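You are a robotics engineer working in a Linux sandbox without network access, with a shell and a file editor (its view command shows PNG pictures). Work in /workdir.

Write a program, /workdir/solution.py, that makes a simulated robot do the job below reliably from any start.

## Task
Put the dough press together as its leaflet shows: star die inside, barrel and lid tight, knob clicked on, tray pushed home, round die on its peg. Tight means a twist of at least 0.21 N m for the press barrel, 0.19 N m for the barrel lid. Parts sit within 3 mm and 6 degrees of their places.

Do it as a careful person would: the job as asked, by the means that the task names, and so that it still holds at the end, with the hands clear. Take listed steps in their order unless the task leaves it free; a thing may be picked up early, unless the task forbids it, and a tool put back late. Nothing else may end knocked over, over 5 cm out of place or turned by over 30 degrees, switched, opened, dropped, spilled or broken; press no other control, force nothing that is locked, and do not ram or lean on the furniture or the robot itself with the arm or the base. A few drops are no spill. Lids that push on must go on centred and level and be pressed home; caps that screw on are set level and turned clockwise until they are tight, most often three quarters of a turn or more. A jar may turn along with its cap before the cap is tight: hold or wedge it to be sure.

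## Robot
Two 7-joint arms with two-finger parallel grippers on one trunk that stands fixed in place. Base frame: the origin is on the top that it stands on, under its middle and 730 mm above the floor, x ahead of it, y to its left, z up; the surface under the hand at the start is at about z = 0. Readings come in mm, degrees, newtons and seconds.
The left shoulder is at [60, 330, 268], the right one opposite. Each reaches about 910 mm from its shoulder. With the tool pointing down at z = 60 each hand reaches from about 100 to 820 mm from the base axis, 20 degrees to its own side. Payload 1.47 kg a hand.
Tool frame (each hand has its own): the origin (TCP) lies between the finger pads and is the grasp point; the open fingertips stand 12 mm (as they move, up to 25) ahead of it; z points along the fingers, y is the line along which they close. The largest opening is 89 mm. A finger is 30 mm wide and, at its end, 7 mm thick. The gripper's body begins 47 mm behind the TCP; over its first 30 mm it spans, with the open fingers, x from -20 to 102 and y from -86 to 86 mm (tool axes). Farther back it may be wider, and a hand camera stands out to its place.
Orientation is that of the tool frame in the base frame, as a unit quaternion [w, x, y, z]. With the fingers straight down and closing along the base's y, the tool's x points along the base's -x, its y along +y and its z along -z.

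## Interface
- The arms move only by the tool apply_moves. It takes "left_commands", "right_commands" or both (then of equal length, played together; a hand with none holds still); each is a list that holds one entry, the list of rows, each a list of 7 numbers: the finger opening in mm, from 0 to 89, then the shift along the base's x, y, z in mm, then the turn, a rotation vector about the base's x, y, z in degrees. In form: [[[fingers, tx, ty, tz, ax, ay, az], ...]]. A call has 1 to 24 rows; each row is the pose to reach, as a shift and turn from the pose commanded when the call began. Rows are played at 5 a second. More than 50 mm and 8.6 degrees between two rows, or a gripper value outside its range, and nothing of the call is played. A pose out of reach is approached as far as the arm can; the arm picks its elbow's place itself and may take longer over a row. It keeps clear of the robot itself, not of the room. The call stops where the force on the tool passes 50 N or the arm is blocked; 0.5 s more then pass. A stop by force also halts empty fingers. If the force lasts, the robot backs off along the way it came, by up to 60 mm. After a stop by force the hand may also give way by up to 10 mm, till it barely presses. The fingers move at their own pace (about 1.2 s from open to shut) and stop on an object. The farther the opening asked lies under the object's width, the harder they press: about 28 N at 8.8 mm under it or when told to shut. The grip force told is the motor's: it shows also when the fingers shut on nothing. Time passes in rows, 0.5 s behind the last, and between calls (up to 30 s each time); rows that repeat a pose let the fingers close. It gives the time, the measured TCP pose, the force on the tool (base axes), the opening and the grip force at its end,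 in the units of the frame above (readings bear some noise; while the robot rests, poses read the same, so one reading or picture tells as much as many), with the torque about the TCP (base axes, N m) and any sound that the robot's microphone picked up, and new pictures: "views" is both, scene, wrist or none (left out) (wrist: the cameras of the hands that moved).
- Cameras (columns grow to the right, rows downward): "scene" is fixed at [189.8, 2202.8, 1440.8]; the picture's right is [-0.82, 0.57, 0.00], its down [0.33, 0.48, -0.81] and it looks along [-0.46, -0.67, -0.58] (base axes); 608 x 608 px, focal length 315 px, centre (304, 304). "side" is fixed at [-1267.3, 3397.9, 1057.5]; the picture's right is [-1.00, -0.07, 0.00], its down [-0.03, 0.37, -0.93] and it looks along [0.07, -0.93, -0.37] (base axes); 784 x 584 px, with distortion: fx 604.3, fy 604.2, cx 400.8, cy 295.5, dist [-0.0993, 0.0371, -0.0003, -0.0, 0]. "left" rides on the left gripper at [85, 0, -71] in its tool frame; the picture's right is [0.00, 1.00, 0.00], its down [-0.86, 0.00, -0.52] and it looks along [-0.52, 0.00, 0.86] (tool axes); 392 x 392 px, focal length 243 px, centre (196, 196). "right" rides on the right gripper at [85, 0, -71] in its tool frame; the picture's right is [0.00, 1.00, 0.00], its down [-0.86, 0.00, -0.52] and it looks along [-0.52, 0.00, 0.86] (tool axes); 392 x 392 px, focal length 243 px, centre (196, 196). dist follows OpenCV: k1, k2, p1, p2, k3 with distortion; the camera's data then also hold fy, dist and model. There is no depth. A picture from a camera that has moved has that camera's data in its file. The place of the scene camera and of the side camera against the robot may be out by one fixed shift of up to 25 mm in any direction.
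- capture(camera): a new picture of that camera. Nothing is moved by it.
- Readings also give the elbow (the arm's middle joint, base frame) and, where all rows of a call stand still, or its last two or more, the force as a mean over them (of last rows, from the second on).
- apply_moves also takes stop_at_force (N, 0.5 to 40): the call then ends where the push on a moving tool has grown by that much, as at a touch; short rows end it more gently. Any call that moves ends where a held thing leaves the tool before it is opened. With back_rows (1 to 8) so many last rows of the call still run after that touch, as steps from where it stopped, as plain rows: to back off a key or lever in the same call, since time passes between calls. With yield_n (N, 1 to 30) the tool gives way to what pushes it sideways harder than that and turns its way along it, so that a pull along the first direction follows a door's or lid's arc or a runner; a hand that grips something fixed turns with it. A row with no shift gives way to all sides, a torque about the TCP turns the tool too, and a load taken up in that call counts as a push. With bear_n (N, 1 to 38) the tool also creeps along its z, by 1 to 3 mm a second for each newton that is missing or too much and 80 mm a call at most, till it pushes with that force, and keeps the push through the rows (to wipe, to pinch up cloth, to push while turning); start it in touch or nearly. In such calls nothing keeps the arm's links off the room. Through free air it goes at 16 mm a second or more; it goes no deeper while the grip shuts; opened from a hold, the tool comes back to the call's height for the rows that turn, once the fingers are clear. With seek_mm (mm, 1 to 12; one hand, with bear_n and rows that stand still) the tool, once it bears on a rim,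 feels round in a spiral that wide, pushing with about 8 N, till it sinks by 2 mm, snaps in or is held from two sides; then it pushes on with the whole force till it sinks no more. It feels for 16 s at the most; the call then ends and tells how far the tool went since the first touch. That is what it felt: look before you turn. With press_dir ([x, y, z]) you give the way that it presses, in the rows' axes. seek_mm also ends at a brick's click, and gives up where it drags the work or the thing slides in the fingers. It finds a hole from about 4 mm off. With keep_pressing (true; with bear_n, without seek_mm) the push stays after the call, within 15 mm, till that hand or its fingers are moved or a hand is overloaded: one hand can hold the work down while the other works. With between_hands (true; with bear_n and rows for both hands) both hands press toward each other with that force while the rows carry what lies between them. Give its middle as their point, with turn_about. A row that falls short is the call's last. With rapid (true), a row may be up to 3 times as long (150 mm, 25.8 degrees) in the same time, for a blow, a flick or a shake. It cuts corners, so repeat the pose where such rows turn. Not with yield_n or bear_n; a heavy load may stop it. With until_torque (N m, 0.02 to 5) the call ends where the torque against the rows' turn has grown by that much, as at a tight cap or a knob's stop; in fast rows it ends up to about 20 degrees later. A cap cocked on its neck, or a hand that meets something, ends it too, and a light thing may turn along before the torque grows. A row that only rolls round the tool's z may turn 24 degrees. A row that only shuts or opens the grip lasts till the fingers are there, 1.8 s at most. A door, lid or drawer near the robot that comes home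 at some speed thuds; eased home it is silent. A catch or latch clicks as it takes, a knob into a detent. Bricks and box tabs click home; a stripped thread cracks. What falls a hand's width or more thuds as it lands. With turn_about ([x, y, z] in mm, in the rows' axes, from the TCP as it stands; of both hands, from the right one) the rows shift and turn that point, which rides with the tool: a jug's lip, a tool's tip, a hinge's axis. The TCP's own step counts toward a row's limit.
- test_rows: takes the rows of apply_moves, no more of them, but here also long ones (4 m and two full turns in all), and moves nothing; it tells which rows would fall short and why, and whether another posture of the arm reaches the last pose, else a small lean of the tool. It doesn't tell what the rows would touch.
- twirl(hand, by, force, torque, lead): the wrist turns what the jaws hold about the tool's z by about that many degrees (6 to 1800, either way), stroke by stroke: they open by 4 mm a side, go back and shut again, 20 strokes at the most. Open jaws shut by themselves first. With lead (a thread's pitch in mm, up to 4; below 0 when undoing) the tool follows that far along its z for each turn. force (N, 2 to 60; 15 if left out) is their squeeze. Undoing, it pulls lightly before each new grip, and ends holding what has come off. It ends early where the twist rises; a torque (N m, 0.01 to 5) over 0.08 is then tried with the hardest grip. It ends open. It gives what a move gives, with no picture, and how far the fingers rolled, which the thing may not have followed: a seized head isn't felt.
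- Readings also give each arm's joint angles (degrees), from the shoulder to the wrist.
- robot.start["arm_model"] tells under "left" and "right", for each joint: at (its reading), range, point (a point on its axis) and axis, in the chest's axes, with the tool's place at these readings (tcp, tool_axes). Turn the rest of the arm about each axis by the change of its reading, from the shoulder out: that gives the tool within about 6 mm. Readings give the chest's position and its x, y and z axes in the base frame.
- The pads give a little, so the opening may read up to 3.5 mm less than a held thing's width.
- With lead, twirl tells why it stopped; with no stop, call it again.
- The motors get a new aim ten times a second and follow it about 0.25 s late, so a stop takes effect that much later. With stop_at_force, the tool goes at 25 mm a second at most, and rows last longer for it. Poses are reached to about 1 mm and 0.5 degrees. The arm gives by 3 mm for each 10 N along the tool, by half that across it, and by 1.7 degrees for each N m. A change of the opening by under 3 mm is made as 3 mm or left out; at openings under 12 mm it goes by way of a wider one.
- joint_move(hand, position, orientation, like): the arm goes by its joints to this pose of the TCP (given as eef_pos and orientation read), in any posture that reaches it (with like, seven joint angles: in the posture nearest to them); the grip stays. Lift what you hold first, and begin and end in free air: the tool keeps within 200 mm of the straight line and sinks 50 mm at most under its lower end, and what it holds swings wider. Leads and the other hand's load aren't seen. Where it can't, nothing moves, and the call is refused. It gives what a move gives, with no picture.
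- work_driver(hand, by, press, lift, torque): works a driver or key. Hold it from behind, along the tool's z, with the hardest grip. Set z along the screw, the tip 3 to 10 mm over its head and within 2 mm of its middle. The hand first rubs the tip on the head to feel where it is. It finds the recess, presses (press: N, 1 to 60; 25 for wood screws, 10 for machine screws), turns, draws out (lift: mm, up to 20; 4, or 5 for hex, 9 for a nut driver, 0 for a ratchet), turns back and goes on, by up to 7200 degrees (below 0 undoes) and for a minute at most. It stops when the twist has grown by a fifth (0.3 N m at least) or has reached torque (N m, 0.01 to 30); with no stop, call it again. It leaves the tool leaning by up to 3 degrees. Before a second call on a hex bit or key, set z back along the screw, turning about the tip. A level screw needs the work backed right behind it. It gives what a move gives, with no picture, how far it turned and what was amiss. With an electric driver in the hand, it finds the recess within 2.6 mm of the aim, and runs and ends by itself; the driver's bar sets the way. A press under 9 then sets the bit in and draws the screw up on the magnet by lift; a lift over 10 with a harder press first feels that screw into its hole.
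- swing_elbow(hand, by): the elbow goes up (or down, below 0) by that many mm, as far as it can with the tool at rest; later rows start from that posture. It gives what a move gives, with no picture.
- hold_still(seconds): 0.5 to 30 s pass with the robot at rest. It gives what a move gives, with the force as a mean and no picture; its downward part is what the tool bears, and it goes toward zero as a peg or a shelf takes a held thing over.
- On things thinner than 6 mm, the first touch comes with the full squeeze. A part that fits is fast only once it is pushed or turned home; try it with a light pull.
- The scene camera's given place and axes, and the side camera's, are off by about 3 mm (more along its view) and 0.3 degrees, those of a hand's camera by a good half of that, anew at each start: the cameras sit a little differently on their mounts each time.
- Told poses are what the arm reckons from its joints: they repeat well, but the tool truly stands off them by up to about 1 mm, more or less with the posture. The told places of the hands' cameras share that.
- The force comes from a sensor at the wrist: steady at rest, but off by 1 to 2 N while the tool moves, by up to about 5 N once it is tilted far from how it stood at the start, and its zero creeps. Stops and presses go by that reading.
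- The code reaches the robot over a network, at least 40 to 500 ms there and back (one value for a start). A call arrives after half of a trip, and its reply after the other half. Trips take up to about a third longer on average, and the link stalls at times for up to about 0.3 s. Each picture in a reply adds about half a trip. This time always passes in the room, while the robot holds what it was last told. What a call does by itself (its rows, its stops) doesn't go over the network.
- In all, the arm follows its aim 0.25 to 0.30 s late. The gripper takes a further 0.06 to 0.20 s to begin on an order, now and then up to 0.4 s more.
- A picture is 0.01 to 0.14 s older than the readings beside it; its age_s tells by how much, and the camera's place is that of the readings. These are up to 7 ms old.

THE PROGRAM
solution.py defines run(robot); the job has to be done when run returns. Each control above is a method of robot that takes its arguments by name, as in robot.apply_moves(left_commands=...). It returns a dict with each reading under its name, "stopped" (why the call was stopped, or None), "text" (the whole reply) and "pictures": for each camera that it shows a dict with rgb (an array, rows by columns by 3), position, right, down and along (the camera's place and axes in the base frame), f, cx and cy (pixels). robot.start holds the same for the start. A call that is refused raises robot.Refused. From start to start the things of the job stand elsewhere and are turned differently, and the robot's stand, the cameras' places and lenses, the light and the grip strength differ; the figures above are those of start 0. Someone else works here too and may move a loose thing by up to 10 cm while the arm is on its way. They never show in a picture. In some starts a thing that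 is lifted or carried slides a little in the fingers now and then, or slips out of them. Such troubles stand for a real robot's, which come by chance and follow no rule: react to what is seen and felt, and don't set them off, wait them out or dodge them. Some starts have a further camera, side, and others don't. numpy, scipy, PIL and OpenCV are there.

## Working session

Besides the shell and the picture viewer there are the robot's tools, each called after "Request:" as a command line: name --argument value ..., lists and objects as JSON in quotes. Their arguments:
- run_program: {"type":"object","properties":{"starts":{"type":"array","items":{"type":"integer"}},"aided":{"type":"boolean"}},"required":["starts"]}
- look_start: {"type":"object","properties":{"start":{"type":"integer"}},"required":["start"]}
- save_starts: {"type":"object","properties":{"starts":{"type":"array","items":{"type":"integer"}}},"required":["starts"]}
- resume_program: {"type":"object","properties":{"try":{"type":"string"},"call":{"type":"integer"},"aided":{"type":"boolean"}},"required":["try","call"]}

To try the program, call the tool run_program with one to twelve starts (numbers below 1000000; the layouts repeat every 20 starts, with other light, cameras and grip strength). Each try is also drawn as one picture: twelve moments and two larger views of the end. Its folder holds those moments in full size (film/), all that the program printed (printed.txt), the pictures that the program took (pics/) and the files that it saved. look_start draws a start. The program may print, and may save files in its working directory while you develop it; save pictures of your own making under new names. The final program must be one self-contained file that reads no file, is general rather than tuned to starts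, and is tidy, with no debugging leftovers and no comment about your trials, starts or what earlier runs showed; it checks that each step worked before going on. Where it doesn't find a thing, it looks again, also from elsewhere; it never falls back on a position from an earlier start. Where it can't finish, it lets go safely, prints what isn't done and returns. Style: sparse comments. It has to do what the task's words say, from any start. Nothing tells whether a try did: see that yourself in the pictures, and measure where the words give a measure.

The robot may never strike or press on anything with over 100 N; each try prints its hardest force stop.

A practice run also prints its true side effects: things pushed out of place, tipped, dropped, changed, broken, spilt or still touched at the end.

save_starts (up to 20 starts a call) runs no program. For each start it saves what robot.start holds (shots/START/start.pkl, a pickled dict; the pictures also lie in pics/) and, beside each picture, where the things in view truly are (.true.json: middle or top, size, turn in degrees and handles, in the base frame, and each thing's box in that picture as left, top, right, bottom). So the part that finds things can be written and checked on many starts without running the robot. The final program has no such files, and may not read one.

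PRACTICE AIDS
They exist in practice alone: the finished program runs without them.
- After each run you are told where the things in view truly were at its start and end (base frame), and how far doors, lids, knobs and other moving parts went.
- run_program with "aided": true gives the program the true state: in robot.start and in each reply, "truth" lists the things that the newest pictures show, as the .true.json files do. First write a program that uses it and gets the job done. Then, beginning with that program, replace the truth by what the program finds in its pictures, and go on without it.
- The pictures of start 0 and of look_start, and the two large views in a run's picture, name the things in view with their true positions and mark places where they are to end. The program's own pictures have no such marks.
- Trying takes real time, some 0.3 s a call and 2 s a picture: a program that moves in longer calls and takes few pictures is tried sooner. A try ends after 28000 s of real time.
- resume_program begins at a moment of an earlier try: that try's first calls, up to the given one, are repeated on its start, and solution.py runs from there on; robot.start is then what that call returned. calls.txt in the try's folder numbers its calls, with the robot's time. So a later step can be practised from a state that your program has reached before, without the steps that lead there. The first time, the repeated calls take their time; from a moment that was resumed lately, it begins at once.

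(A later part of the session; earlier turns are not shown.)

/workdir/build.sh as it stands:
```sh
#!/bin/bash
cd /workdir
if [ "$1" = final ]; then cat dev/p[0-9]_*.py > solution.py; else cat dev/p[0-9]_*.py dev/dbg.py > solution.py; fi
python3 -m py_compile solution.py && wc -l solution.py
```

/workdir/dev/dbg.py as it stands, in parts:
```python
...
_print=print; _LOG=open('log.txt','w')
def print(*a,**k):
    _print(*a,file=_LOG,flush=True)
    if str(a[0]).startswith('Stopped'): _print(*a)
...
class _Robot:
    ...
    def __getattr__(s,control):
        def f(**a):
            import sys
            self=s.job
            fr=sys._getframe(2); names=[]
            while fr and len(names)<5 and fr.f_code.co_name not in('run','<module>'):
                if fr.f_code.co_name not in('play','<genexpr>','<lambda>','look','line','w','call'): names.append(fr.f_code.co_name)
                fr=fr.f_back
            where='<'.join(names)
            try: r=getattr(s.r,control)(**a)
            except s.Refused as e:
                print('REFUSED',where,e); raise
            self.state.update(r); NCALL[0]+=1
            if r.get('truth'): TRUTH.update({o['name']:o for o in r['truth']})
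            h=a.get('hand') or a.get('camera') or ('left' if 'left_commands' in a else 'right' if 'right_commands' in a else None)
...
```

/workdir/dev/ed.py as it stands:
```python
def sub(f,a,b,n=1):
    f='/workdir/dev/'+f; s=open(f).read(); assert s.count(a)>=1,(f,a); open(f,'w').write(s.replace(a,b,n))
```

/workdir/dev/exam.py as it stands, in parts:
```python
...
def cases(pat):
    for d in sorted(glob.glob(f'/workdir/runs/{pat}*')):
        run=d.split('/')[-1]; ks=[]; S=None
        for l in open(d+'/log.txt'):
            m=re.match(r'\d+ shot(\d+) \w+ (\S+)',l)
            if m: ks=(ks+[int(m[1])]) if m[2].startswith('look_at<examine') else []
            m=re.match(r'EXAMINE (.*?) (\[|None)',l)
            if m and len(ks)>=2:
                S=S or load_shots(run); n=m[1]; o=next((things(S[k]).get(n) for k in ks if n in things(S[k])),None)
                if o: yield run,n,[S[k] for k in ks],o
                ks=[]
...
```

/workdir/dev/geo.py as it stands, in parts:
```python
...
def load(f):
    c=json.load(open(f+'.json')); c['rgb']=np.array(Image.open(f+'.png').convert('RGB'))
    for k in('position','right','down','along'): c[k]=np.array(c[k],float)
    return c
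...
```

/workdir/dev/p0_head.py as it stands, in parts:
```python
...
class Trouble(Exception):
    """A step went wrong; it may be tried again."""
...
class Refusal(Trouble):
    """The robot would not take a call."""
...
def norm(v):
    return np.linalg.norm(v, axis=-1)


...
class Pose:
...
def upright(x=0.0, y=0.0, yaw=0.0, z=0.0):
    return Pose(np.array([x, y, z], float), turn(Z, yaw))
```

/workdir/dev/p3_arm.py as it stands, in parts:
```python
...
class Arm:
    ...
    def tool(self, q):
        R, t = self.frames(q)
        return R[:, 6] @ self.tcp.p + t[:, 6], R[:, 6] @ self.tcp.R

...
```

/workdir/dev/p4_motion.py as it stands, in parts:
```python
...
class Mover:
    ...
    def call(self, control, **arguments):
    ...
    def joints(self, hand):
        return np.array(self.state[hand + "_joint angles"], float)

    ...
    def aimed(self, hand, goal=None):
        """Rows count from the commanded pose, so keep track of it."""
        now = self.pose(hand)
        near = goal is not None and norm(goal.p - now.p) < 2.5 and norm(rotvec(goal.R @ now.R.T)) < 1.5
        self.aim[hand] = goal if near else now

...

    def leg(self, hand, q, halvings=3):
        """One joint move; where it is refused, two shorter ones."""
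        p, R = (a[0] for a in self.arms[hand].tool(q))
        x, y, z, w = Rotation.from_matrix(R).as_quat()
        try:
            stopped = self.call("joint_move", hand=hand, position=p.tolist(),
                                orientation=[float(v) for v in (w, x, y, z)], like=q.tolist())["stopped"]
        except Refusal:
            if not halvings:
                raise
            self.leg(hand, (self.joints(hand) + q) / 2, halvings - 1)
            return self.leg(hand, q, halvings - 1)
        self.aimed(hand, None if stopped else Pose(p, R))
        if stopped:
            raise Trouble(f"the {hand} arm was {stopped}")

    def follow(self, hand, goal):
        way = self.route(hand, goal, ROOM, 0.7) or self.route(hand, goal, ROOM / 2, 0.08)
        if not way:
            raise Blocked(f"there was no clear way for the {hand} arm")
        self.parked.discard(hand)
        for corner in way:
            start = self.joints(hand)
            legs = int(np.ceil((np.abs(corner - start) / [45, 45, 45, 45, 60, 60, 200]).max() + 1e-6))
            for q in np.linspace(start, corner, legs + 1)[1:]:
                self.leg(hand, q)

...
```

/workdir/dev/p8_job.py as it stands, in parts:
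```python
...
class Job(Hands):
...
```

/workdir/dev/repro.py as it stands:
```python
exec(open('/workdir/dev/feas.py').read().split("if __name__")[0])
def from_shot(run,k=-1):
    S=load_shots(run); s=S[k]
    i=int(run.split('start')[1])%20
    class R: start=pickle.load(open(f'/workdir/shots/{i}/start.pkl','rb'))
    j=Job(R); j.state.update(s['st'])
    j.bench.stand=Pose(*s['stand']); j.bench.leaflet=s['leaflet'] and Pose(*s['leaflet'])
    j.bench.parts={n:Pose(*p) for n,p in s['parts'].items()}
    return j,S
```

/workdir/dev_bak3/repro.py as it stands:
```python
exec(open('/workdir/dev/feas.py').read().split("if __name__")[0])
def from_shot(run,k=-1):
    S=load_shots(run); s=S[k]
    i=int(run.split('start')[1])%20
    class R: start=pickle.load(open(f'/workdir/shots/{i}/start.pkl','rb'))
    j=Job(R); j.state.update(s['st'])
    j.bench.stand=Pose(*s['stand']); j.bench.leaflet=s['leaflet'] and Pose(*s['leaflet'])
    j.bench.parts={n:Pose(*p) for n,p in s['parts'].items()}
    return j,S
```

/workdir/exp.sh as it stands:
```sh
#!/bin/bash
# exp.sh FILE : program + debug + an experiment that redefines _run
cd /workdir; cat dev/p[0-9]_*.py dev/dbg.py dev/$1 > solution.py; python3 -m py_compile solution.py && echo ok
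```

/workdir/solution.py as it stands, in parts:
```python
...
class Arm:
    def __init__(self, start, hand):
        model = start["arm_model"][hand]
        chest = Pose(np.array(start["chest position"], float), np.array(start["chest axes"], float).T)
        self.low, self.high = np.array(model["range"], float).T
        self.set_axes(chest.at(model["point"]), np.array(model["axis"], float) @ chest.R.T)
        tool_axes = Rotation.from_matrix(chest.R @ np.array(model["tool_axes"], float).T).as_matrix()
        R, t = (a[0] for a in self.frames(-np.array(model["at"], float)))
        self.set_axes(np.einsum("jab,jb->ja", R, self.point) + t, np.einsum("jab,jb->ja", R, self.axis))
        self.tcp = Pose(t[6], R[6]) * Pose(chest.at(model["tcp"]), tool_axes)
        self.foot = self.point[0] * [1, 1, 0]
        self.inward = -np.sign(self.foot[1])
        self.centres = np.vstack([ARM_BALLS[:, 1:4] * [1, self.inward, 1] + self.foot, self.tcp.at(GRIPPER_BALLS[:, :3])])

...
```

```bash
cd /workdir && grep -H "like-err" runs/0{17,18,19,20,21}*/log.txt | awk '{for(i=1;i<=NF;i++) if($i ~ /^like-err/){v=substr($i,9)+0; if(v>=30) print}}' | sed -E 's/F\[[^]]*\] M\[[^]]*\] //; s#runs/##; s#/log.txt##' | cut -c1-230; grep -l leant runs/0{1,2}*/log.txt; grep -h "like-err" runs/0{19,20,21}*/log.txt | wc -l
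```

```text
018_start12:999 t1653.7 l leg<follow<travel<look_at<hunt  p[465.8 265.3 321.5] tilt29.9 w57.0/0.0 q[56, 0, -32, 103, -24, 96, 130] like-err32
018_start12:1195 t1949.3 l leg<follow<travel<set_down<move  p[440.3 361.  109. ] tilt0.5 w28.7/0.1 q[35, -8, -40, 145, -8, 40, -42] like-err50 !! heard: thud | stopped (left hand): the held thing left the tool; the commanded pose 
018_start12:2601 t4101.1 l leg<follow<travel<look_at<hunt  p[465.1 265.1 322.3] tilt29.9 w28.7/0.0 q[8, 0, 15, 103, -23, 96, 130] like-err41
018_start12:2671 t4206.6 l leg<follow<travel<look_at<hunt  p[465.1 264.5 322.2] tilt29.8 w57.0/0.1 q[9, 0, 14, 104, -23, 96, 129] like-err39
018_start12:2948 t4640.7 l leg<follow<travel<set_down<move  p[440.9 360.2 109.1] tilt0.4 w28.7/0.0 q[40, -8, -44, 145, -9, 41, -5] like-err39 !! stopped (left hand): the held thing left the tool; the commanded pose is now the meas
019_start4:283 t568.8 l leg<follow<park<travel<pick  p[211.9   2.9 636. ] tilt81.4 w0.0/21.8 q[74, -51, 7, 129, -61, 48, 46] like-err31
020_start15:276 t551.5 r leg<_l<follow<park<travel  p[ 239.6 -329.9  661.7] tilt0.0 w88.3/0.1 q[32, -2, -28, 24, -2, 158, 68] like-err32
020_start7:184 t315.2 r leg<_l<leg<_l<follow  p[-265.1 -416.7  776.4] tilt99.9 w88.9/0.0 q[175, -37, 21, 87, 153, -34, -92] like-err127
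020_start7:375 t668.7 r leg<_l<follow<travel<look_at  p[  29.2 -207.6  479.7] tilt49.4 w88.9/0.0 q[116, -46, -32, 116, 26, 128, 101] like-err49 !! the right upper arm leant on something, up to 30 N | stopped (right hand): the arm 
020_start7:481 t856.7 l leg<_l<follow<park<travel  p[-260.6  494.3  540.5] tilt45.0 w88.9/0.0 q[85, 13, 159, 88, -51, 120, -32] like-err116
020_start7:586 t1047.4 l leg<_l<follow<park<travel  p[-195.2  390.   476.9] tilt55.0 w88.9/0.1 q[-42, -37, -56, 94, -47, 161, 36] like-err149
020_start7:589 t1067.8 r leg<_l<follow<travel<look_at  p[ -17.2 -329.7  698.5] tilt64.3 w88.9/0.1 q[38, -46, 49, 72, -66, 150, 26] like-err57
020_start7:590 t1072.4 r leg<_l<leg<_l<follow  p[-184.8 -356.5  689.5] tilt81.0 w88.9/0.2 q[-67, -33, -96, 59, 69, 143, -88] like-err128
020_start7:591 t1073.8 r leg<_l<leg<_l<leg  p[-191.5 -324.2  669.6] tilt76.5 w88.9/0.0 q[-58, -44, -88, 50, 56, 144, -92] like-err47
020_start7:592 t1075.2 r leg<_l<leg<_l<leg  p[-231.2 -304.5  651.2] tilt81.1 w88.9/0.0 q[-53, -52, -86, 45, 51, 142, -94] like-err50
020_start7:595 t1085.2 r leg<_l<follow<travel<look_at  p[-223.7 -230.4  924.4] tilt142.6 w88.9/0.0 q[-35, -81, -20, 80, 58, 54, -40] like-err30
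020_start7:687 t1249.5 l leg<_l<follow<travel<look_at  p[250.7 459.7 646.8] tilt71.1 w88.9/0.2 q[-3, -61, -31, 112, 30, 82, -75] like-err51
020_start7:802 t1485.8 r leg<_l<follow<travel<look_at  p[-152.8 -105.   558.9] tilt67.3 w88.9/0.0 q[168, -42, 2, 115, 132, -60, -68] like-err173
020_start7:803 t1490.4 r leg<_l<follow<travel<look_at  p[ 187.  -220.4  957.4] tilt169.6 w88.9/0.0 q[127, -50, -26, 111, -20, -55, 67] like-err79 !! the right upper arm leant on something, up to 48 N | stopped (right hand): the ar
021_start1:76 t133.8 r leg<follow<travel<set_down<move  p[ 290.1 -231.   123.7] tilt14.1 w45.6/28.4 q[46, -31, -30, 160, -6, 58, 1] like-err142 !! the right forearm leant on something, up to 61 N | stopped (right hand): the arm wa
021_start1:79 t139.4 r leg<follow<travel<set_down<recover  p[ 288.9 -230.4  129.2] tilt13.7 w45.6/28.4 q[45, -31, -29, 159, -6, 60, 2] like-err134 !! the right forearm leant on something, up to 58 N | stopped (right hand): the arm
021_start1:81 t143.8 r leg<follow<travel<set_down<recover  p[ 289.7 -232.6  127.1] tilt13.2 w45.6/27.8 q[45, -31, -29, 159, -7, 59, 3] like-err132 !! the right forearm leant on something, up to 43 N | stopped (right hand): the arm
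021_start1:84 t149.4 r leg<follow<travel<set_down<recover  p[ 288.9 -232.9  132.7] tilt12.7 w45.6/27.4 q[44, -32, -28, 159, -7, 60, 4] like-err69 !! the right forearm leant on something, up to 58 N | stopped (right hand): the arm 
runs/012_start22/log.txt
runs/020_start7/log.txt
runs/021_start1/log.txt
3006
```

```bash
cd /workdir && cat > dev/t18.py <<'E'
import re,glob,numpy as np
rows=[]
for f in sorted(glob.glob('/workdir/runs/0[12][0189]_*/log.txt')):
    prev=None
    for l in open(f):
        m=re.match(r'(\d+) t([\d.]+) (\w) (\S+) .* q(\[[^\]]*\])',l)
        if not m:
            if not l[0].isdigit(): prev=None
            continue
        cur=(int(m[1]),float(m[2]),m[3],m[4],np.array(eval(m[5])))
        if prev and cur[3].startswith('leg') and prev[3]==cur[3] and prev[2]==cur[2] and prev[0]+1==cur[0] and '!!' not in l:
            rows.append((f.split('/')[-2],cur[0],cur[1]-prev[1],prev[4],cur[4]))
        prev=cur
print(len(rows))
D=np.array([np.abs(r[4]-r[3]) for r in rows]); T=np.array([r[2] for r in rows])
m=D.max(1)
for lo,hi in((0,20),(20,30),(30,40),(40,60),(60,100),(100,150),(150,200)):
    k=(m>=lo)&(m<hi); print(lo,hi,k.sum(),np.percentile(T[k],[5,50,95,100]).round(1) if k.any() else '')
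A=np.c_[m,np.ones(len(m))]; c=np.linalg.lstsq(A,T,rcond=None)[0]; r=T-A@c; print(c,r.std())
for k in np.argsort(-r)[:14]: print(rows[k][0],rows[k][1],round(T[k],1),round(r[k],1),rows[k][3],rows[k][4])
E
python3 dev/t18.py
```

```text
1867
0 20 241 [0.9 1.1 2.  2.3]
20 30 309 [1.3 1.5 2.4 2.6]
30 40 657 [1.5 1.7 2.5 2.8]
40 60 345 [1.6 1.9 2.6 3.1]
60 100 193 [2.1 2.5 2.8 3.5]
100 150 115 [2.8 3.2 3.7 3.9]
150 200 7 [3.9 4.2 4.6 4.7]
[0.01753138 1.16498343] 0.2957969953210275
020_start7 217 2.6 1.0 [-67  -7 -17 117   1  73  20] [-86   2 -42 113   4  68  -2]
019_start13 79 2.8 1.0 [  19    5    9  105   46   57 -100] [ 57  30   3 102  69  28 -99]
018_start18 651 2.5 1.0 [ 14  -3  12 124   0  59 -17] [ 25  -1  24 104   0  77   4]
019_start13 93 3.1 1.0 [ 59  19  -2 100  53  37 -79] [ 36  -1  -2 122  -3  46 -77]
019_start13 75 2.8 1.0 [ 27 -10   2  95   0  95 -77] [  0 -26   0  72   0 134 -77]
019_start13 37 2.6 0.9 [ -13  -10   -2  110   22   97 -125] [  15    7    1   91   26   94 -115]
019_start13 78 2.6 0.9 [  -5  -20    1  108   24   86 -102] [  19    5    9  105   46   57 -100]
019_start13 308 2.4 0.9 [ 23  29  45  96 -40  44 -63] [ 10  40  54  94 -35  64 -81]
021_start17 62 2.9 0.9 [  1 -34   0 120   3  97 -67] [ 35 -22   1 131   7  80 -18]
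021_start17 77 2.6 0.9 [ 32  -9   2 141  16  56  49] [  0  -5  -4 143  20  46  66]
019_start13 76 2.7 0.9 [  0 -26   0  72   0 134 -77] [  1 -45   0 110   0 115 -76]
021_start17 188 2.4 0.9 [ 36  16  25  98 -14  73  83] [45 -1  4 99  0 81 64]
019_start13 183 2.1 0.9 [ -5  14   0 114  -9  81 -14] [ -5  16  -1 116  -9  77 -13]
020_start15 19 2.3 0.9 [  -1  -37    0   94    0  123 -117] [   0  -45    0  110    0  115 -117]
```

```bash
cd /workdir && cat > dev/x5.py <<'E'


def _run(robot):
    j=Job(robot); j.bench.stand=upright(370,-170); j.bench.fitted=set(STEPS)
    def mv(h,q,label=''):
        q=np.array(q,float); t=j.state['clock']; a=j.joints(h)
        p,R=(x[0] for x in j.arms[h].tool(q)); x,y,z,w=Rotation.from_matrix(R).as_quat()
        try: r=j.call('joint_move',hand=h,position=p.tolist(),orientation=[float(v) for v in (w,x,y,z)],like=q.tolist())
        except Refusal as e: _print(label,e); return
        if label: _print(label,'dt%.1f exp%.1f'%(j.state['clock']-t,1.16+0.0175*np.abs(q-a).max()),a.round(),q.round(),j.joints(h).round(),r['stopped'])
    mv('left',[0,-45,0,110,0,115,-120])
    q0=np.array([57,-13,2,155,-17,82,-32.]); q1=np.array([47.39,17.46,-25,119.46,-29.73,81.44,143.47])
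    up=np.array([50,-25,0,130,0,80,0.])
    mv('right',[10,-25,0,120,0,85,80]); mv('right',up); mv('right',q0,'to q0')
    mv('right',q1,'direct')
    mv('right',q0,'back')
    for k in (1,2): mv('right',q0+(q1-q0)*k/2,'half')
    for k in (1,0): mv('right',q0+(q1-q0)*k/2,'half back')
    for k in (1,2,3,4): mv('right',q0+(q1-q0)*k/4,'quarter')
    mv('right',q0,'back')
    mv('right',np.r_[q1[:6],q0[6]],'no roll')
    mv('right',q1,'roll')
E
./exp.sh x5.py
```

```text
ok
```

Request:
run_program --starts '[3]' --aided true

```text
start 3: the program ran to its end; ended at 47 s after 17 calls; force stops 0; side effects: none; picture: runs/022_start3/film.png
truly, at the start (base frame, mm): star die middle [320.0, 165.0, 6.0], turned 169.0 degrees; plunger middle [396.0, 80.0, 63.0], turned -175.0 degrees; catch tray middle [178.0, -199.0, 13.0], turned -34.0 degrees; round die middle [324.0, -15.0, 6.0], turned 162.0 degrees; press barrel middle [210.0, -549.0, 27.0], turned 18.0 degrees; barrel lid middle [415.0, -31.0, 10.0], turned -5.0 degrees; palm knob middle [260.0, -377.0, 15.0], turned -123.0 degrees; dough press leaflet middle [586.0, -180.0, 133.0], turned -92.0 degrees; caddy handle middle [460.0, 330.0, 67.0], turned -90.0 degrees; dye pot middle [360.0, 320.0, 29.0], turned -90.0 degrees
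truly, at the end (base frame, mm): star die middle [320.0, 165.0, 6.0], turned 169.0 degrees; plunger middle [396.0, 80.0, 63.0], turned -175.0 degrees; catch tray middle [178.0, -199.0, 13.0], turned -34.0 degrees; round die middle [324.0, -15.0, 6.0], turned 162.0 degrees; press barrel middle [210.0, -549.0, 27.0], turned 18.0 degrees; barrel lid middle [415.0, -31.0, 10.0], turned -5.0 degrees; palm knob middle [260.0, -377.0, 15.0], turned -123.0 degrees; dough press leaflet middle [586.0, -180.0, 133.0], turned -92.0 degrees
to q0 dt1.6 exp1.7 [ 48. -25.   2. 130.   1.  80.  -1.] [ 57. -13.   2. 155. -17.  82. -32.] [ 54. -13.   6. 155. -16.  82. -33.] None
direct dt4.4 exp4.2 [ 54. -13.   6. 155. -16.  82. -33.] [ 47.  17. -25. 119. -30.  81. 143.] [ 47.  18. -24. 119. -30.  82. 143.] None
back dt4.3 exp4.2 [ 47.  18. -24. 119. -30.  82. 143.] [ 57. -13.   2. 155. -17.  82. -32.] [ 56. -13.   3. 155. -17.  82. -32.] None
half dt2.7 exp2.7 [ 56. -13.   3. 155. -17.  82. -32.] [ 52.   2. -12. 137. -23.  82.  56.] [ 41.   2.  -1. 137. -24.  82.  56.] None
half dt2.6 exp2.7 [ 41.   2.  -1. 137. -24.  82.  56.] [ 47.  17. -25. 119. -30.  81. 143.] [ 46.  17. -23. 119. -30.  82. 144.] None
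half back dt2.6 exp2.7 [ 46.  17. -23. 119. -30.  82. 144.] [ 52.   2. -12. 137. -23.  82.  56.] [ 48.   2.  -7. 137. -24.  82.  56.] None
half back dt2.7 exp2.7 [ 48.   2.  -7. 137. -24.  82.  56.] [ 57. -13.   2. 155. -17.  82. -32.] [ 58. -13.   1. 155. -17.  82. -32.] None
quarter dt1.8 exp1.9 [ 58. -13.   1. 155. -17.  82. -32.] [ 55.  -5.  -5. 146. -20.  82.  12.] [ 50.  -6.  -0. 146. -20.  82.  11.] None
quarter dt1.8 exp1.9 [ 50.  -6.  -0. 146. -20.  82.  11.] [ 52.   2. -12. 137. -23.  82.  56.] [ 44.   2.  -3. 137. -24.  82.  56.] None
quarter dt1.7 exp1.9 [ 44.   2.  -3. 137. -24.  82.  56.] [ 50.  10. -18. 128. -27.  82. 100.] [ 48.  10. -16. 128. -27.  82. 100.] None
quarter dt1.8 exp1.9 [ 48.  10. -16. 128. -27.  82. 100.] [ 47.  17. -25. 119. -30.  81. 143.] [ 46.  18. -24. 119. -30.  82. 144.] None
back dt4.4 exp4.2 [ 46.  18. -24. 119. -30.  82. 144.] [ 57. -13.   2. 155. -17.  82. -32.] [ 56. -13.   3. 155. -17.  82. -32.] None
no roll dt2.3 exp1.8 [ 56. -13.   3. 155. -17.  82. -32.] [ 47.  17. -25. 119. -30.  81. -32.] [ 48.  17. -26. 120. -30.  81. -32.] None
roll dt4.4 exp4.2 [ 48.  17. -26. 120. -30.  81. -32.] [ 47.  17. -25. 119. -30.  81. 143.] [ 49.  18. -26. 119. -29.  81. 143.] None
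```

```bash
cd /workdir && cat > dev/x6.py <<'E'


def _run(robot):
    robot.start['arm_model']=_pk.load(open('/workdir/shots/1/start.pkl','rb'))['arm_model'] if 'arm_model' not in robot.start else robot.start['arm_model']
    j=Job(robot); j.bench.stand=upright(370,30); j.bench.fitted=set(STEPS)
    def mv(h,q,label=''):
        q=np.array(q,float); t=j.state['clock']; a=j.joints(h)
        p,R=(x[0] for x in j.arms[h].tool(q)); x,y,z,w=Rotation.from_matrix(R).as_quat()
        try: r=j.call('joint_move',hand=h,position=p.tolist(),orientation=[float(v) for v in (w,x,y,z)],like=q.tolist())
        except Refusal as e: _print(label,e); return
        if label: _print(label,'dt%.1f exp%.1f'%(j.state['clock']-t,1.16+0.0175*np.abs(q-a).max()),a.round(),q.round(),j.joints(h).round(),r['stopped'],j.joints('left'))
    q1=np.array([47.39,17.46,-25,119.46,-29.73,81.44,143.47])
    mv('right',q1,'direct')
E
./exp.sh x6.py; python3 - <<'E'
import pickle
s=pickle.load(open('/workdir/shots/1/start.pkl','rb'))
open('/workdir/solution.py','a').write('\n')
t=open('/workdir/solution.py').read().replace("_pk.load(open('/workdir/shots/1/start.pkl','rb'))['arm_model']",repr(s['arm_model']))
open('/workdir/solution.py','w').write(t)
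E
sed -n 56,62p runs/021_start1/log.txt | cut -c1-250
```

```text
ok
FEEL 0.3 cpu0.0
62 t107.6 r go<conclude<drop_in<fit  p[370.   29.4 145.9] tilt0.3 F[ 0.3 -0.6 -0.2] M[0.05, 0.05, 0.01] w0.0/22.9 q[48, 6, 1, 124, 0, 50, 79]
TROUBLE Awkward the press barrel does not stand on its foot
CHOOSE press barrel [ 194.4 -244.6   26.8] tilt 95 truth ([194.0, -246.0, 27.0], 95) right n120 cpu0.8
63 t112.2 r leg<follow<travel<pick<move  p[ 196.3 -236.8  148.3] tilt46.2 F[ 1.4  1.  -1.4] M[-0.27, 0.18, -0.12] w0.0/22.9 q[58, -17, 1, 153, -16, 88, -33] like-err1
64 t114.2 r grip<pick<move<straighten<fetch  p[ 196.5 -236.7  148.3] tilt46.2 F[ 1.4  0.9 -1.7] M[-0.29, 0.19, -0.12] w58.8/0.0 q[58, -17, 1, 153, -16, 88, -32]
66 shot13 right still_there<pick<move<straighten<fetch
```

Request:
resume_program --try "021_start1" --call 75 --aided true

```text
start 1: the program ran to its end; ended at 132 s after 1 calls; force stops 0; side effects: press barrel is still touched; picture: runs/023_start1/film.png
truly, at the start (base frame, mm): star die middle [232.0, 148.0, 6.0], turned 115.0 degrees; plunger middle [121.0, 136.0, 63.0], turned -120.0 degrees; catch tray middle [380.0, 383.0, 13.0], turned -161.0 degrees; round die middle [207.0, -49.0, 6.0], turned -65.0 degrees; press barrel middle [194.0, -246.0, 27.0], turned 96.0 degrees; barrel lid middle [467.0, -141.0, 10.0], turned 87.0 degrees; palm knob middle [317.0, -187.0, 15.0], turned 164.0 degrees; dough press leaflet middle [624.0, 10.0, 133.0], turned -90.0 degrees
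truly, at the end (base frame, mm): star die middle [370.0, 31.0, 90.0], turned 89.0 degrees; plunger middle [121.0, 136.0, 63.0], turned -120.0 degrees; catch tray middle [380.0, 383.0, 13.0], turned -161.0 degrees; round die middle [207.0, -49.0, 6.0], turned -65.0 degrees; press barrel middle [288.0, -228.0, 111.0], turned -166.0 degrees; barrel lid middle [467.0, -141.0, 10.0], turned 87.0 degrees; palm knob middle [317.0, -187.0, 15.0], turned 164.0 degrees; dough press leaflet middle [624.0, 10.0, 133.0], turned -90.0 degrees
direct dt3.2 exp4.2 [ 57. -13.   2. 155. -17.  82. -32.] [ 47.  17. -25. 119. -30.  81. 143.] [ 43. -30. -27. 160.  -4.  58.   0.] stopped (right hand): the arm was blocked (forearm on something outside); the commanded pose is now the measured one [   0.3  -45.1   -0.1  110.1   -0.2  114.9 -120. ]
```

```bash
cd /workdir/dev && export OMP_NUM_THREADS=1 && cat > t17.py <<'E'
exec(open('/workdir/dev/repro.py').read())
j,S=from_shot('021_start1',15)
a=j.arms['right']
q0=np.array([57,-13,2,155,-17,82,-32.]); q1=np.array([47.39,17.46,-25,119.46,-29.73,81.44,143.47])
def sh(q):
    p,R=a.tool(q)
    for k in range(len(p)): print(np.atleast_2d(q)[k].round(),p[k].round(),R[k][:,2],R[k][:,0])
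sh(np.linspace(q0,q1,9))
print()
qs=np.array([44.5,-30.5,-28.5,160,-5,58,0.5])
sh(np.array([q0+(qs-q0)*s for s in (0.5,1,1.5,2,2.5,3,4,5)]))
print(a.low,a.high)
E
python3 t17.py
```

```text
[ 57. -13.   2. 155. -17.  82. -32.] [ 196. -239.  119.] [-0.09 -0.72 -0.69] [-0.21  0.69 -0.69]
[ 56.  -9.  -1. 151. -19.  82. -10.] [ 222. -230.  122.] [-0.12 -0.71 -0.7 ] [ 0.22  0.67 -0.71]
[ 55.  -5.  -5. 146. -20.  82.  12.] [ 251. -227.  124.] [-0.15 -0.7  -0.7 ] [ 0.6   0.5  -0.62]
[ 53.  -2.  -8. 142. -22.  82.  34.] [ 282. -228.  125.] [-0.17 -0.69 -0.7 ] [ 0.88  0.22 -0.43]
[ 52.   2. -12. 137. -23.  82.  56.] [ 314. -235.  126.] [-0.19 -0.69 -0.7 ] [ 0.98 -0.12 -0.16]
[ 51.   6. -15. 133. -25.  82.  78.] [ 347. -246.  128.] [-0.21 -0.69 -0.69] [ 0.89 -0.42  0.16]
[ 50.  10. -18. 128. -27.  82. 100.] [ 381. -262.  130.] [-0.22 -0.7  -0.68] [ 0.63 -0.63  0.45]
[ 49.  14. -22. 124. -28.  82. 122.] [ 413. -283.  134.] [-0.23 -0.71 -0.66] [ 0.24 -0.7   0.67]
[ 47.  17. -25. 119. -30.  81. 143.] [ 444. -308.  140.] [-0.24 -0.73 -0.64] [-0.2  -0.61  0.77]

[ 51. -22. -13. 158. -11.  70. -16.] [ 231. -228.  111.] [-0.27 -0.35 -0.9 ] [ 0.41  0.8  -0.44]
[ 44. -30. -28. 160.  -5.  58.   0.] [ 285. -228.  122.] [-0.23  0.1  -0.97] [ 0.9   0.4  -0.17]
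[ 38. -39. -44. 162.   1.  46.  17.] [ 346. -260.  146.] [ 0.02  0.45 -0.89] [ 0.96 -0.25 -0.1 ]
[ 32. -48. -59. 165.   7.  34.  33.] [ 391. -328.  169.] [ 0.37  0.6  -0.71] [ 0.59 -0.74 -0.32]
[ 26. -57. -74. 168.  13.  22.  49.] [ 404. -416.  172.] [ 0.69  0.52 -0.51] [ 0.05 -0.73 -0.68]
[ 20. -66. -90. 170.  19.  10.  66.] [ 383. -494.  145.] [ 0.88  0.3  -0.36] [-0.3  -0.22 -0.93]
[   7.  -83. -120.  175.   31.  -14.   98.] [ 310. -520.   33.] [ 0.93 -0.08 -0.37] [-0.07  0.93 -0.37]
[  -6. -100. -150.  180.   43.  -38.  130.] [ 309. -368.  -10.] [ 0.89  0.06 -0.44] [0.33 0.59 0.74]
[-175. -116. -175.   -3. -175.  -95. -175.] [175. 118. 175. 181. 175. 178. 175.]
```

```bash
cd /workdir/dev && export OMP_NUM_THREADS=1 && cat > /tmp/e.py <<'E'
from ed import sub
s=open('p4_motion.py').read()
a=s.index('    def leg(self'); b=s.index('    def follow(self')
new='''    def joint_move(self, hand, q):
        p, R = (a[0] for a in self.arms[hand].tool(q))
        x, y, z, w = Rotation.from_matrix(R).as_quat()
        stopped = self.call("joint_move", hand=hand, position=p.tolist(),
                            orientation=[float(v) for v in (w, x, y, z)], like=q.tolist())["stopped"]
        self.aimed(hand, None if stopped else Pose(p, R))
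        return stopped

    def leg(self, hand, q, halvings=3):
        """One joint move, or two shorter ones where it is refused.

        So too where it would swing a load's tilt wide, since the arm would then leave the planned way."""
        start = self.joints(hand)
        ups = self.arms[hand].tool(np.linspace(start, q, 3))[1][:, 2]
        swings = self.load[hand] and norm(ups[1] - (ups[0] + ups[2]) / norm(ups[0] + ups[2])) > 0.08
        with suppress(Refusal):
            if not swings or not halvings:
                stopped = self.joint_move(hand, q)
                if stopped:
                    self.joint_move(hand, start)
                    raise Trouble(f"the {hand} arm was {stopped}")
                return
        if not halvings:
            raise Refusal(f"the {hand} arm would not move")
        self.leg(hand, (start + q) / 2, halvings - 1)
        self.leg(hand, q, halvings - 1)

'''
open('p4_motion.py','w').write(s[:a]+new+s[b:])
E
PYTHONPATH=. python3 /tmp/e.py; grep -n "def leg\|_leg\|joint_move" feas.py cover.py dbg.py | head
```

```text
(no output)
```

```bash
cd /workdir/dev && export OMP_NUM_THREADS=1 && cat > /tmp/e.py <<'E'
from ed import sub
s=open('p4_motion.py').read()
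a=s.index('    def leg(self'); b=s.index('    def follow(self')
new='''    def leg(self, hand, q, halvings=3):
        """One joint move; where it is refused, two shorter ones; where it is stopped, back again."""
        start = self.joints(hand)
        try:
            stopped = self.joint_move(hand, q)
        except Refusal:
            if not halvings:
                raise
            self.leg(hand, (start + q) / 2, halvings - 1)
            return self.leg(hand, q, halvings - 1)
        if stopped:
            self.joint_move(hand, start)
            raise Trouble(f"the {hand} arm was {stopped}")

    def legs(self, hand, goal):
        """Short steps to this posture. None may swing a load's tilt wide, or the arm would take a way of its own."""
        start = self.joints(hand)
        for count in itertools.count(int((np.abs(goal - start) / [45, 45, 45, 45, 60, 60, 200]).max()) + 1):
            q = np.linspace(start, goal, 2 * count + 1)
            ups = self.arms[hand].tool(q)[1][:, 2]
            arcs = ups[:-2:2] + ups[2::2]
            if not self.load[hand] or norm(ups[1::2] - arcs / norm(arcs)[:, None]).max() < 0.06:
                return q[2::2]

'''
open('p4_motion.py','w').write(s[:a]+new+s[b:])
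sub('p4_motion.py','''            start = self.joints(hand)
            legs = int(np.ceil((np.abs(corner - start) / [45, 45, 45, 45, 60, 60, 200]).max() + 1e-6))
            for q in np.linspace(start, corner, legs + 1)[1:]:
''','''            for q in self.legs(hand, corner):
''')
sub('dbg.py',"'w','call')","'w','call','joint_move')")
E
PYTHONPATH=. python3 /tmp/e.py; cd .. && ./build.sh
```

```text
1931 solution.py
```

Request:
run_program --starts '[1,21,23,25,28,29,30,31,32,33,34,35]' --aided true

```text
start 1: the program ran to its end; ended at 712 s after 333 calls; force stops 0; side effects: none; picture: runs/024_start1/film.png
truly, at the start (base frame, mm): star die middle [232.0, 148.0, 6.0], turned 115.0 degrees; plunger middle [121.0, 136.0, 63.0], turned -120.0 degrees; catch tray middle [380.0, 383.0, 13.0], turned -161.0 degrees; round die middle [207.0, -49.0, 6.0], turned -65.0 degrees; press barrel middle [194.0, -246.0, 27.0], turned 96.0 degrees; barrel lid middle [467.0, -141.0, 10.0], turned 87.0 degrees; palm knob middle [317.0, -187.0, 15.0], turned 164.0 degrees; dough press leaflet middle [624.0, 10.0, 133.0], turned -90.0 degrees
truly, at the end (base frame, mm): star die middle [370.0, 31.0, 90.0], turned 104.0 degrees; plunger middle [370.0, 30.0, 159.0], turned -112.0 degrees; catch tray middle [348.0, 31.0, 25.0], turned 90.0 degrees; round die middle [340.0, -74.0, 18.0], turned 135.0 degrees; press barrel middle [370.0, 30.0, 127.0], turned 91.0 degrees; barrel lid middle [370.0, 30.0, 176.0], turned 99.0 degrees; palm knob middle [370.0, 30.0, 224.0], turned -143.0 degrees

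start 21: the program ran to its end; ended at 678 s after 332 calls; force stops 0; side effects: none; picture: runs/024_start21/film.png
truly, at the start (base frame, mm): star die middle [232.0, 148.0, 6.0], turned 115.0 degrees; plunger middle [121.0, 136.0, 63.0], turned -120.0 degrees; catch tray middle [380.0, 383.0, 13.0], turned -161.0 degrees; round die middle [207.0, -49.0, 6.0], turned -65.0 degrees; press barrel middle [194.0, -246.0, 27.0], turned 96.0 degrees; barrel lid middle [467.0, -141.0, 10.0], turned 87.0 degrees; palm knob middle [317.0, -187.0, 15.0], turned 164.0 degrees; dough press leaflet middle [624.0, 10.0, 133.0], turned -90.0 degrees
truly, at the end (base frame, mm): star die middle [370.0, 31.0, 90.0], turned 112.0 degrees; plunger middle [370.0, 30.0, 159.0], turned 170.0 degrees; catch tray middle [348.0, 30.0, 25.0], turned 90.0 degrees; round die middle [340.0, -74.0, 18.0], turned 123.0 degrees; press barrel middle [370.0, 30.0, 127.0], turned 144.0 degrees; barrel lid middle [370.0, 30.0, 176.0], turned 138.0 degrees; palm knob middle [370.0, 30.0, 224.0], turned -144.0 degrees

start 23: the program ran to its end; ended at 802 s after 457 calls; force stops 0; side effects: none; picture: runs/024_start23/film.png
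truly, at the start (base frame, mm): star die middle [320.0, 165.0, 6.0], turned 169.0 degrees; plunger middle [396.0, 80.0, 63.0], turned -175.0 degrees; catch tray middle [178.0, -199.0, 13.0], turned -34.0 degrees; round die middle [324.0, -15.0, 6.0], turned 162.0 degrees; press barrel middle [210.0, -549.0, 27.0], turned 18.0 degrees; barrel lid middle [415.0, -31.0, 10.0], turned -5.0 degrees; palm knob middle [260.0, -377.0, 15.0], turned -123.0 degrees; dough press leaflet middle [586.0, -180.0, 133.0], turned -92.0 degrees
truly, at the end (base frame, mm): star die middle [370.0, -170.0, 90.0], turned 91.0 degrees; plunger middle [370.0, -170.0, 159.0], turned 135.0 degrees; catch tray middle [348.0, -171.0, 25.0], turned 90.0 degrees; round die middle [341.0, -274.0, 18.0], turned -30.0 degrees; press barrel middle [370.0, -170.0, 127.0], turned 141.0 degrees; barrel lid middle [370.0, -170.0, 176.0], turned -17.0 degrees; palm knob middle [370.0, -170.0, 224.0], turned -82.0 degrees

start 25: the program ran to its end; ended at 850 s after 382 calls; force stops 0; side effects: none; picture: runs/024_start25/film.png
truly, at the start (base frame, mm): star die middle [225.0, 19.0, 6.0], turned -96.0 degrees; plunger middle [473.0, 113.0, 63.0], turned -163.0 degrees; catch tray middle [176.0, 142.0, 13.0], turned -157.0 degrees; round die middle [144.0, -96.0, 6.0], turned 8.0 degrees; press barrel middle [362.0, -248.0, 27.0], turned -161.0 degrees; barrel lid middle [477.0, 354.0, 10.0], turned -132.0 degrees; palm knob middle [221.0, -100.0, 15.0], turned 10.0 degrees; dough press leaflet middle [624.0, 10.0, 133.0], turned -90.0 degrees; caddy handle middle [460.0, 530.0, 67.0], turned -90.0 degrees
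truly, at the end (base frame, mm): star die middle [370.0, 30.0, 90.0], turned -131.0 degrees; plunger middle [370.0, 29.0, 159.0], turned 176.0 degrees; catch tray middle [348.0, 30.0, 25.0], turned 90.0 degrees; round die middle [340.0, -75.0, 18.0], turned -153.0 degrees; press barrel middle [370.0, 30.0, 127.0], turned 129.0 degrees; barrel lid middle [370.0, 30.0, 176.0], turned -132.0 degrees; palm knob middle [370.0, 29.0, 224.0], turned 61.0 degrees

start 28: the program ran to its end; ended at 788 s after 389 calls; force stops 0; side effects: none; picture: runs/024_start28/film.png
truly, at the start (base frame, mm): star die middle [294.0, 181.0, 6.0], turned 106.0 degrees; plunger middle [189.0, 386.0, 63.0], turned -159.0 degrees; catch tray middle [356.0, 356.0, 13.0], turned -106.0 degrees; press barrel middle [382.0, -243.0, 27.0], turned 174.0 degrees; barrel lid middle [604.0, 262.0, 10.0], turned 163.0 degrees; palm knob middle [253.0, -290.0, 15.0], turned -112.0 degrees; dough press leaflet middle [569.0, -51.0, 133.0], turned -90.0 degrees; caddy handle middle [460.0, 530.0, 67.0], turned -90.0 degrees; dye pot middle [360.0, 520.0, 29.0], turned -90.0 degrees; pot lid middle [260.0, 520.0, 11.0], turned -90.0 degrees
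truly, at the end (base frame, mm): plunger middle [371.0, 30.0, 159.0], turned 142.0 degrees; catch tray middle [348.0, 29.0, 25.0], turned 90.0 degrees; round die middle [341.0, -75.0, 18.0], turned -150.0 degrees; press barrel middle [370.0, 30.0, 127.0], turned 15.0 degrees; barrel lid middle [370.0, 30.0, 176.0], turned 150.0 degrees; palm knob middle [371.0, 30.0, 224.0], turned -113.0 degrees

start 29: the program ran to its end; ended at 706 s after 384 calls; force stops 0; side effects: none; picture: runs/024_start29/film.png
truly, at the start (base frame, mm): star die middle [399.0, 177.0, 6.0], turned 110.0 degrees; plunger middle [468.0, 300.0, 63.0], turned -57.0 degrees; catch tray middle [192.0, 194.0, 13.0], turned -37.0 degrees; round die middle [67.0, -119.0, 6.0], turned 83.0 degrees; press barrel middle [348.0, -325.0, 27.0], turned -69.0 degrees; barrel lid middle [135.0, -26.0, 10.0], turned -168.0 degrees; palm knob middle [247.0, -374.0, 15.0], turned -60.0 degrees; dough press leaflet middle [568.0, -8.0, 133.0], turned -92.0 degrees
truly, at the end (base frame, mm): star die middle [320.0, 30.0, 90.0], turned 107.0 degrees; plunger middle [320.0, 30.0, 159.0], turned -70.0 degrees; catch tray middle [298.0, 30.0, 25.0], turned -90.0 degrees; round die middle [291.0, -75.0, 18.0], turned 28.0 degrees; press barrel middle [320.0, 30.0, 127.0], turned 151.0 degrees; barrel lid middle [320.0, 30.0, 176.0], turned -115.0 degrees; palm knob middle [320.0, 30.0, 224.0], turned 89.0 degrees

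start 30: the program ran to its end; ended at 910 s after 516 calls; force stops 1, the hardest at 51 N; side effects: none; picture: runs/024_start30/film.png
truly, at the start (base frame, mm): star die middle [179.0, 21.0, 6.0], turned -51.0 degrees; plunger middle [335.0, 175.0, 63.0], turned 44.0 degrees; catch tray middle [366.0, 357.0, 13.0], turned -146.0 degrees; round die middle [335.0, -256.0, 6.0], turned 37.0 degrees; press barrel middle [406.0, -67.0, 27.0], turned 95.0 degrees; barrel lid middle [166.0, 111.0, 10.0], turned -141.0 degrees; palm knob middle [272.0, -331.0, 15.0], turned 86.0 degrees; dough press leaflet middle [561.0, -57.0, 133.0], turned -90.0 degrees; caddy handle middle [410.0, 480.0, 67.0], turned -90.0 degrees; dye pot middle [310.0, 470.0, 29.0], turned -90.0 degrees
truly, at the end (base frame, mm): star die middle [320.0, -20.0, 90.0], turned -67.0 degrees; plunger middle [321.0, -20.0, 159.0], turned 1.0 degrees; catch tray middle [298.0, -21.0, 25.0], turned 90.0 degrees; round die middle [291.0, -124.0, 18.0], turned -56.0 degrees; press barrel middle [320.0, -20.0, 127.0], turned -149.0 degrees; barrel lid middle [320.0, -20.0, 176.0], turned -150.0 degrees; palm knob middle [321.0, -20.0, 224.0], turned 61.0 degrees

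start 31: the program ran to its end; ended at 654 s after 338 calls; force stops 0; side effects: none; picture: runs/024_start31/film.png
truly, at the start (base frame, mm): star die middle [480.0, 141.0, 6.0], turned -114.0 degrees; plunger middle [454.0, -42.0, 63.0], turned -50.0 degrees; catch tray middle [385.0, 282.0, 13.0], turned -121.0 degrees; round die middle [236.0, 44.0, 6.0], turned 149.0 degrees; press barrel middle [243.0, -308.0, 27.0], turned -135.0 degrees; barrel lid middle [372.0, 170.0, 10.0], turned 115.0 degrees; palm knob middle [457.0, -258.0, 15.0], turned 112.0 degrees; caddy handle middle [460.0, 430.0, 67.0], turned -90.0 degrees; dough press leaflet middle [624.0, -90.0, 133.0], turned -90.0 degrees; dye pot middle [360.0, 420.0, 29.0], turned -90.0 degrees; pot lid middle [260.0, 420.0, 11.0], turned -90.0 degrees; dye pot middle [360.0, 520.0, 29.0], turned -90.0 degrees
truly, at the end (base frame, mm): plunger middle [370.0, -70.0, 159.0], turned -30.0 degrees; catch tray middle [349.0, -71.0, 25.0], turned 90.0 degrees; round die middle [341.0, -174.0, 18.0], turned -29.0 degrees; press barrel middle [370.0, -70.0, 127.0], turned 100.0 degrees; barrel lid middle [370.0, -70.0, 176.0], turned 52.0 degrees; palm knob middle [370.0, -70.0, 224.0], turned 161.0 degrees

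start 32: the program ran to its end; ended at 717 s after 409 calls; force stops 0; side effects: none; picture: runs/024_start32/film.png
truly, at the start (base frame, mm): star die middle [204.0, 182.0, 6.0], turned 35.0 degrees; plunger middle [332.0, 283.0, 63.0], turned 14.0 degrees; catch tray middle [183.0, 392.0, 13.0], turned -2.0 degrees; round die middle [225.0, -187.0, 6.0], turned -165.0 degrees; press barrel middle [206.0, -333.0, 27.0], turned -50.0 degrees; barrel lid middle [359.0, 114.0, 10.0], turned -62.0 degrees; dough press leaflet middle [524.0, 10.0, 133.0], turned -90.0 degrees; caddy handle middle [360.0, 530.0, 67.0], turned -90.0 degrees; dye pot middle [260.0, 520.0, 29.0], turned -90.0 degrees; pot lid middle [160.0, 520.0, 11.0], turned -90.0 degrees
truly, at the end (base frame, mm): star die middle [270.0, 29.0, 90.0], turned -113.0 degrees; plunger middle [270.0, 29.0, 159.0], turned 57.0 degrees; catch tray middle [248.0, 30.0, 25.0], turned 90.0 degrees; round die middle [240.0, -74.0, 18.0], turned 173.0 degrees; press barrel middle [270.0, 30.0, 127.0], turned -119.0 degrees; barrel lid middle [270.0, 30.0, 176.0], turned -66.0 degrees

start 33: the program ran to its end; ended at 726 s after 352 calls; force stops 0; side effects: none; picture: runs/024_start33/film.png
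truly, at the start (base frame, mm): star die middle [353.0, 249.0, 6.0], turned 170.0 degrees; plunger middle [428.0, -3.0, 63.0], turned 12.0 degrees; catch tray middle [115.0, 109.0, 13.0], turned 69.0 degrees; round die middle [421.0, 133.0, 6.0], turned -34.0 degrees; press barrel middle [361.0, -287.0, 27.0], turned 80.0 degrees; barrel lid middle [175.0, 231.0, 10.0], turned -35.0 degrees; palm knob middle [374.0, -103.0, 15.0], turned 178.0 degrees; dough press leaflet middle [574.0, 60.0, 133.0], turned -90.0 degrees
truly, at the end (base frame, mm): star die middle [320.0, 80.0, 90.0], turned -167.0 degrees; plunger middle [320.0, 80.0, 159.0], turned 39.0 degrees; catch tray middle [298.0, 81.0, 25.0], turned -90.0 degrees; round die middle [290.0, -24.0, 18.0], turned 84.0 degrees; press barrel middle [320.0, 80.0, 127.0], turned -137.0 degrees; barrel lid middle [320.0, 80.0, 176.0], turned -53.0 degrees; palm knob middle [320.0, 80.0, 224.0], turned -124.0 degrees

start 34: the program ran to its end; ended at 819 s after 393 calls; force stops 0; side effects: none; picture: runs/024_start34/film.png
truly, at the start (base frame, mm): plunger middle [393.0, 121.0, 63.0], turned 127.0 degrees; catch tray middle [188.0, 257.0, 13.0], turned 165.0 degrees; press barrel middle [377.0, -359.0, 27.0], turned 128.0 degrees; barrel lid middle [452.0, 24.0, 10.0], turned 90.0 degrees; dough press leaflet middle [626.0, -94.0, 133.0], turned -90.0 degrees
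truly, at the end (base frame, mm): plunger middle [370.0, -70.0, 159.0], turned 136.0 degrees; catch tray middle [349.0, -71.0, 25.0], turned 90.0 degrees; round die middle [341.0, -174.0, 18.0], turned -88.0 degrees; press barrel middle [370.0, -70.0, 127.0], turned 74.0 degrees; barrel lid middle [370.0, -70.0, 176.0], turned 55.0 degrees; palm knob middle [370.0, -70.0, 224.0], turned 111.0 degrees

start 35: the program ran to its end; ended at 594 s after 322 calls; force stops 0; side effects: none; picture: runs/024_start35/film.png
truly, at the start (base frame, mm): star die middle [386.0, 375.0, 6.0], turned 175.0 degrees; plunger middle [114.0, 73.0, 63.0], turned -64.0 degrees; catch tray middle [213.0, 254.0, 13.0], turned -135.0 degrees; round die middle [146.0, -45.0, 6.0], turned 47.0 degrees; press barrel middle [355.0, -209.0, 27.0], turned 16.0 degrees; barrel lid middle [389.0, 214.0, 10.0], turned 136.0 degrees; palm knob middle [405.0, -110.0, 15.0], turned -47.0 degrees; dough press leaflet middle [571.0, 117.0, 133.0], turned -88.0 degrees; caddy handle middle [410.0, 580.0, 67.0], turned -90.0 degrees; dye pot middle [310.0, 570.0, 29.0], turned -90.0 degrees; pot lid middle [210.0, 570.0, 11.0], turned -90.0 degrees
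truly, at the end (base frame, mm): star die middle [320.0, 80.0, 90.0], turned 156.0 degrees; plunger middle [320.0, 80.0, 159.0], turned -58.0 degrees; catch tray middle [298.0, 80.0, 25.0], turned 90.0 degrees; round die middle [290.0, -24.0, 18.0], turned 43.0 degrees; press barrel middle [320.0, 80.0, 127.0], turned 150.0 degrees; barrel lid middle [320.0, 80.0, 176.0], turned 132.0 degrees; palm knob middle [320.0, 80.0, 224.0], turned -77.0 degrees
```

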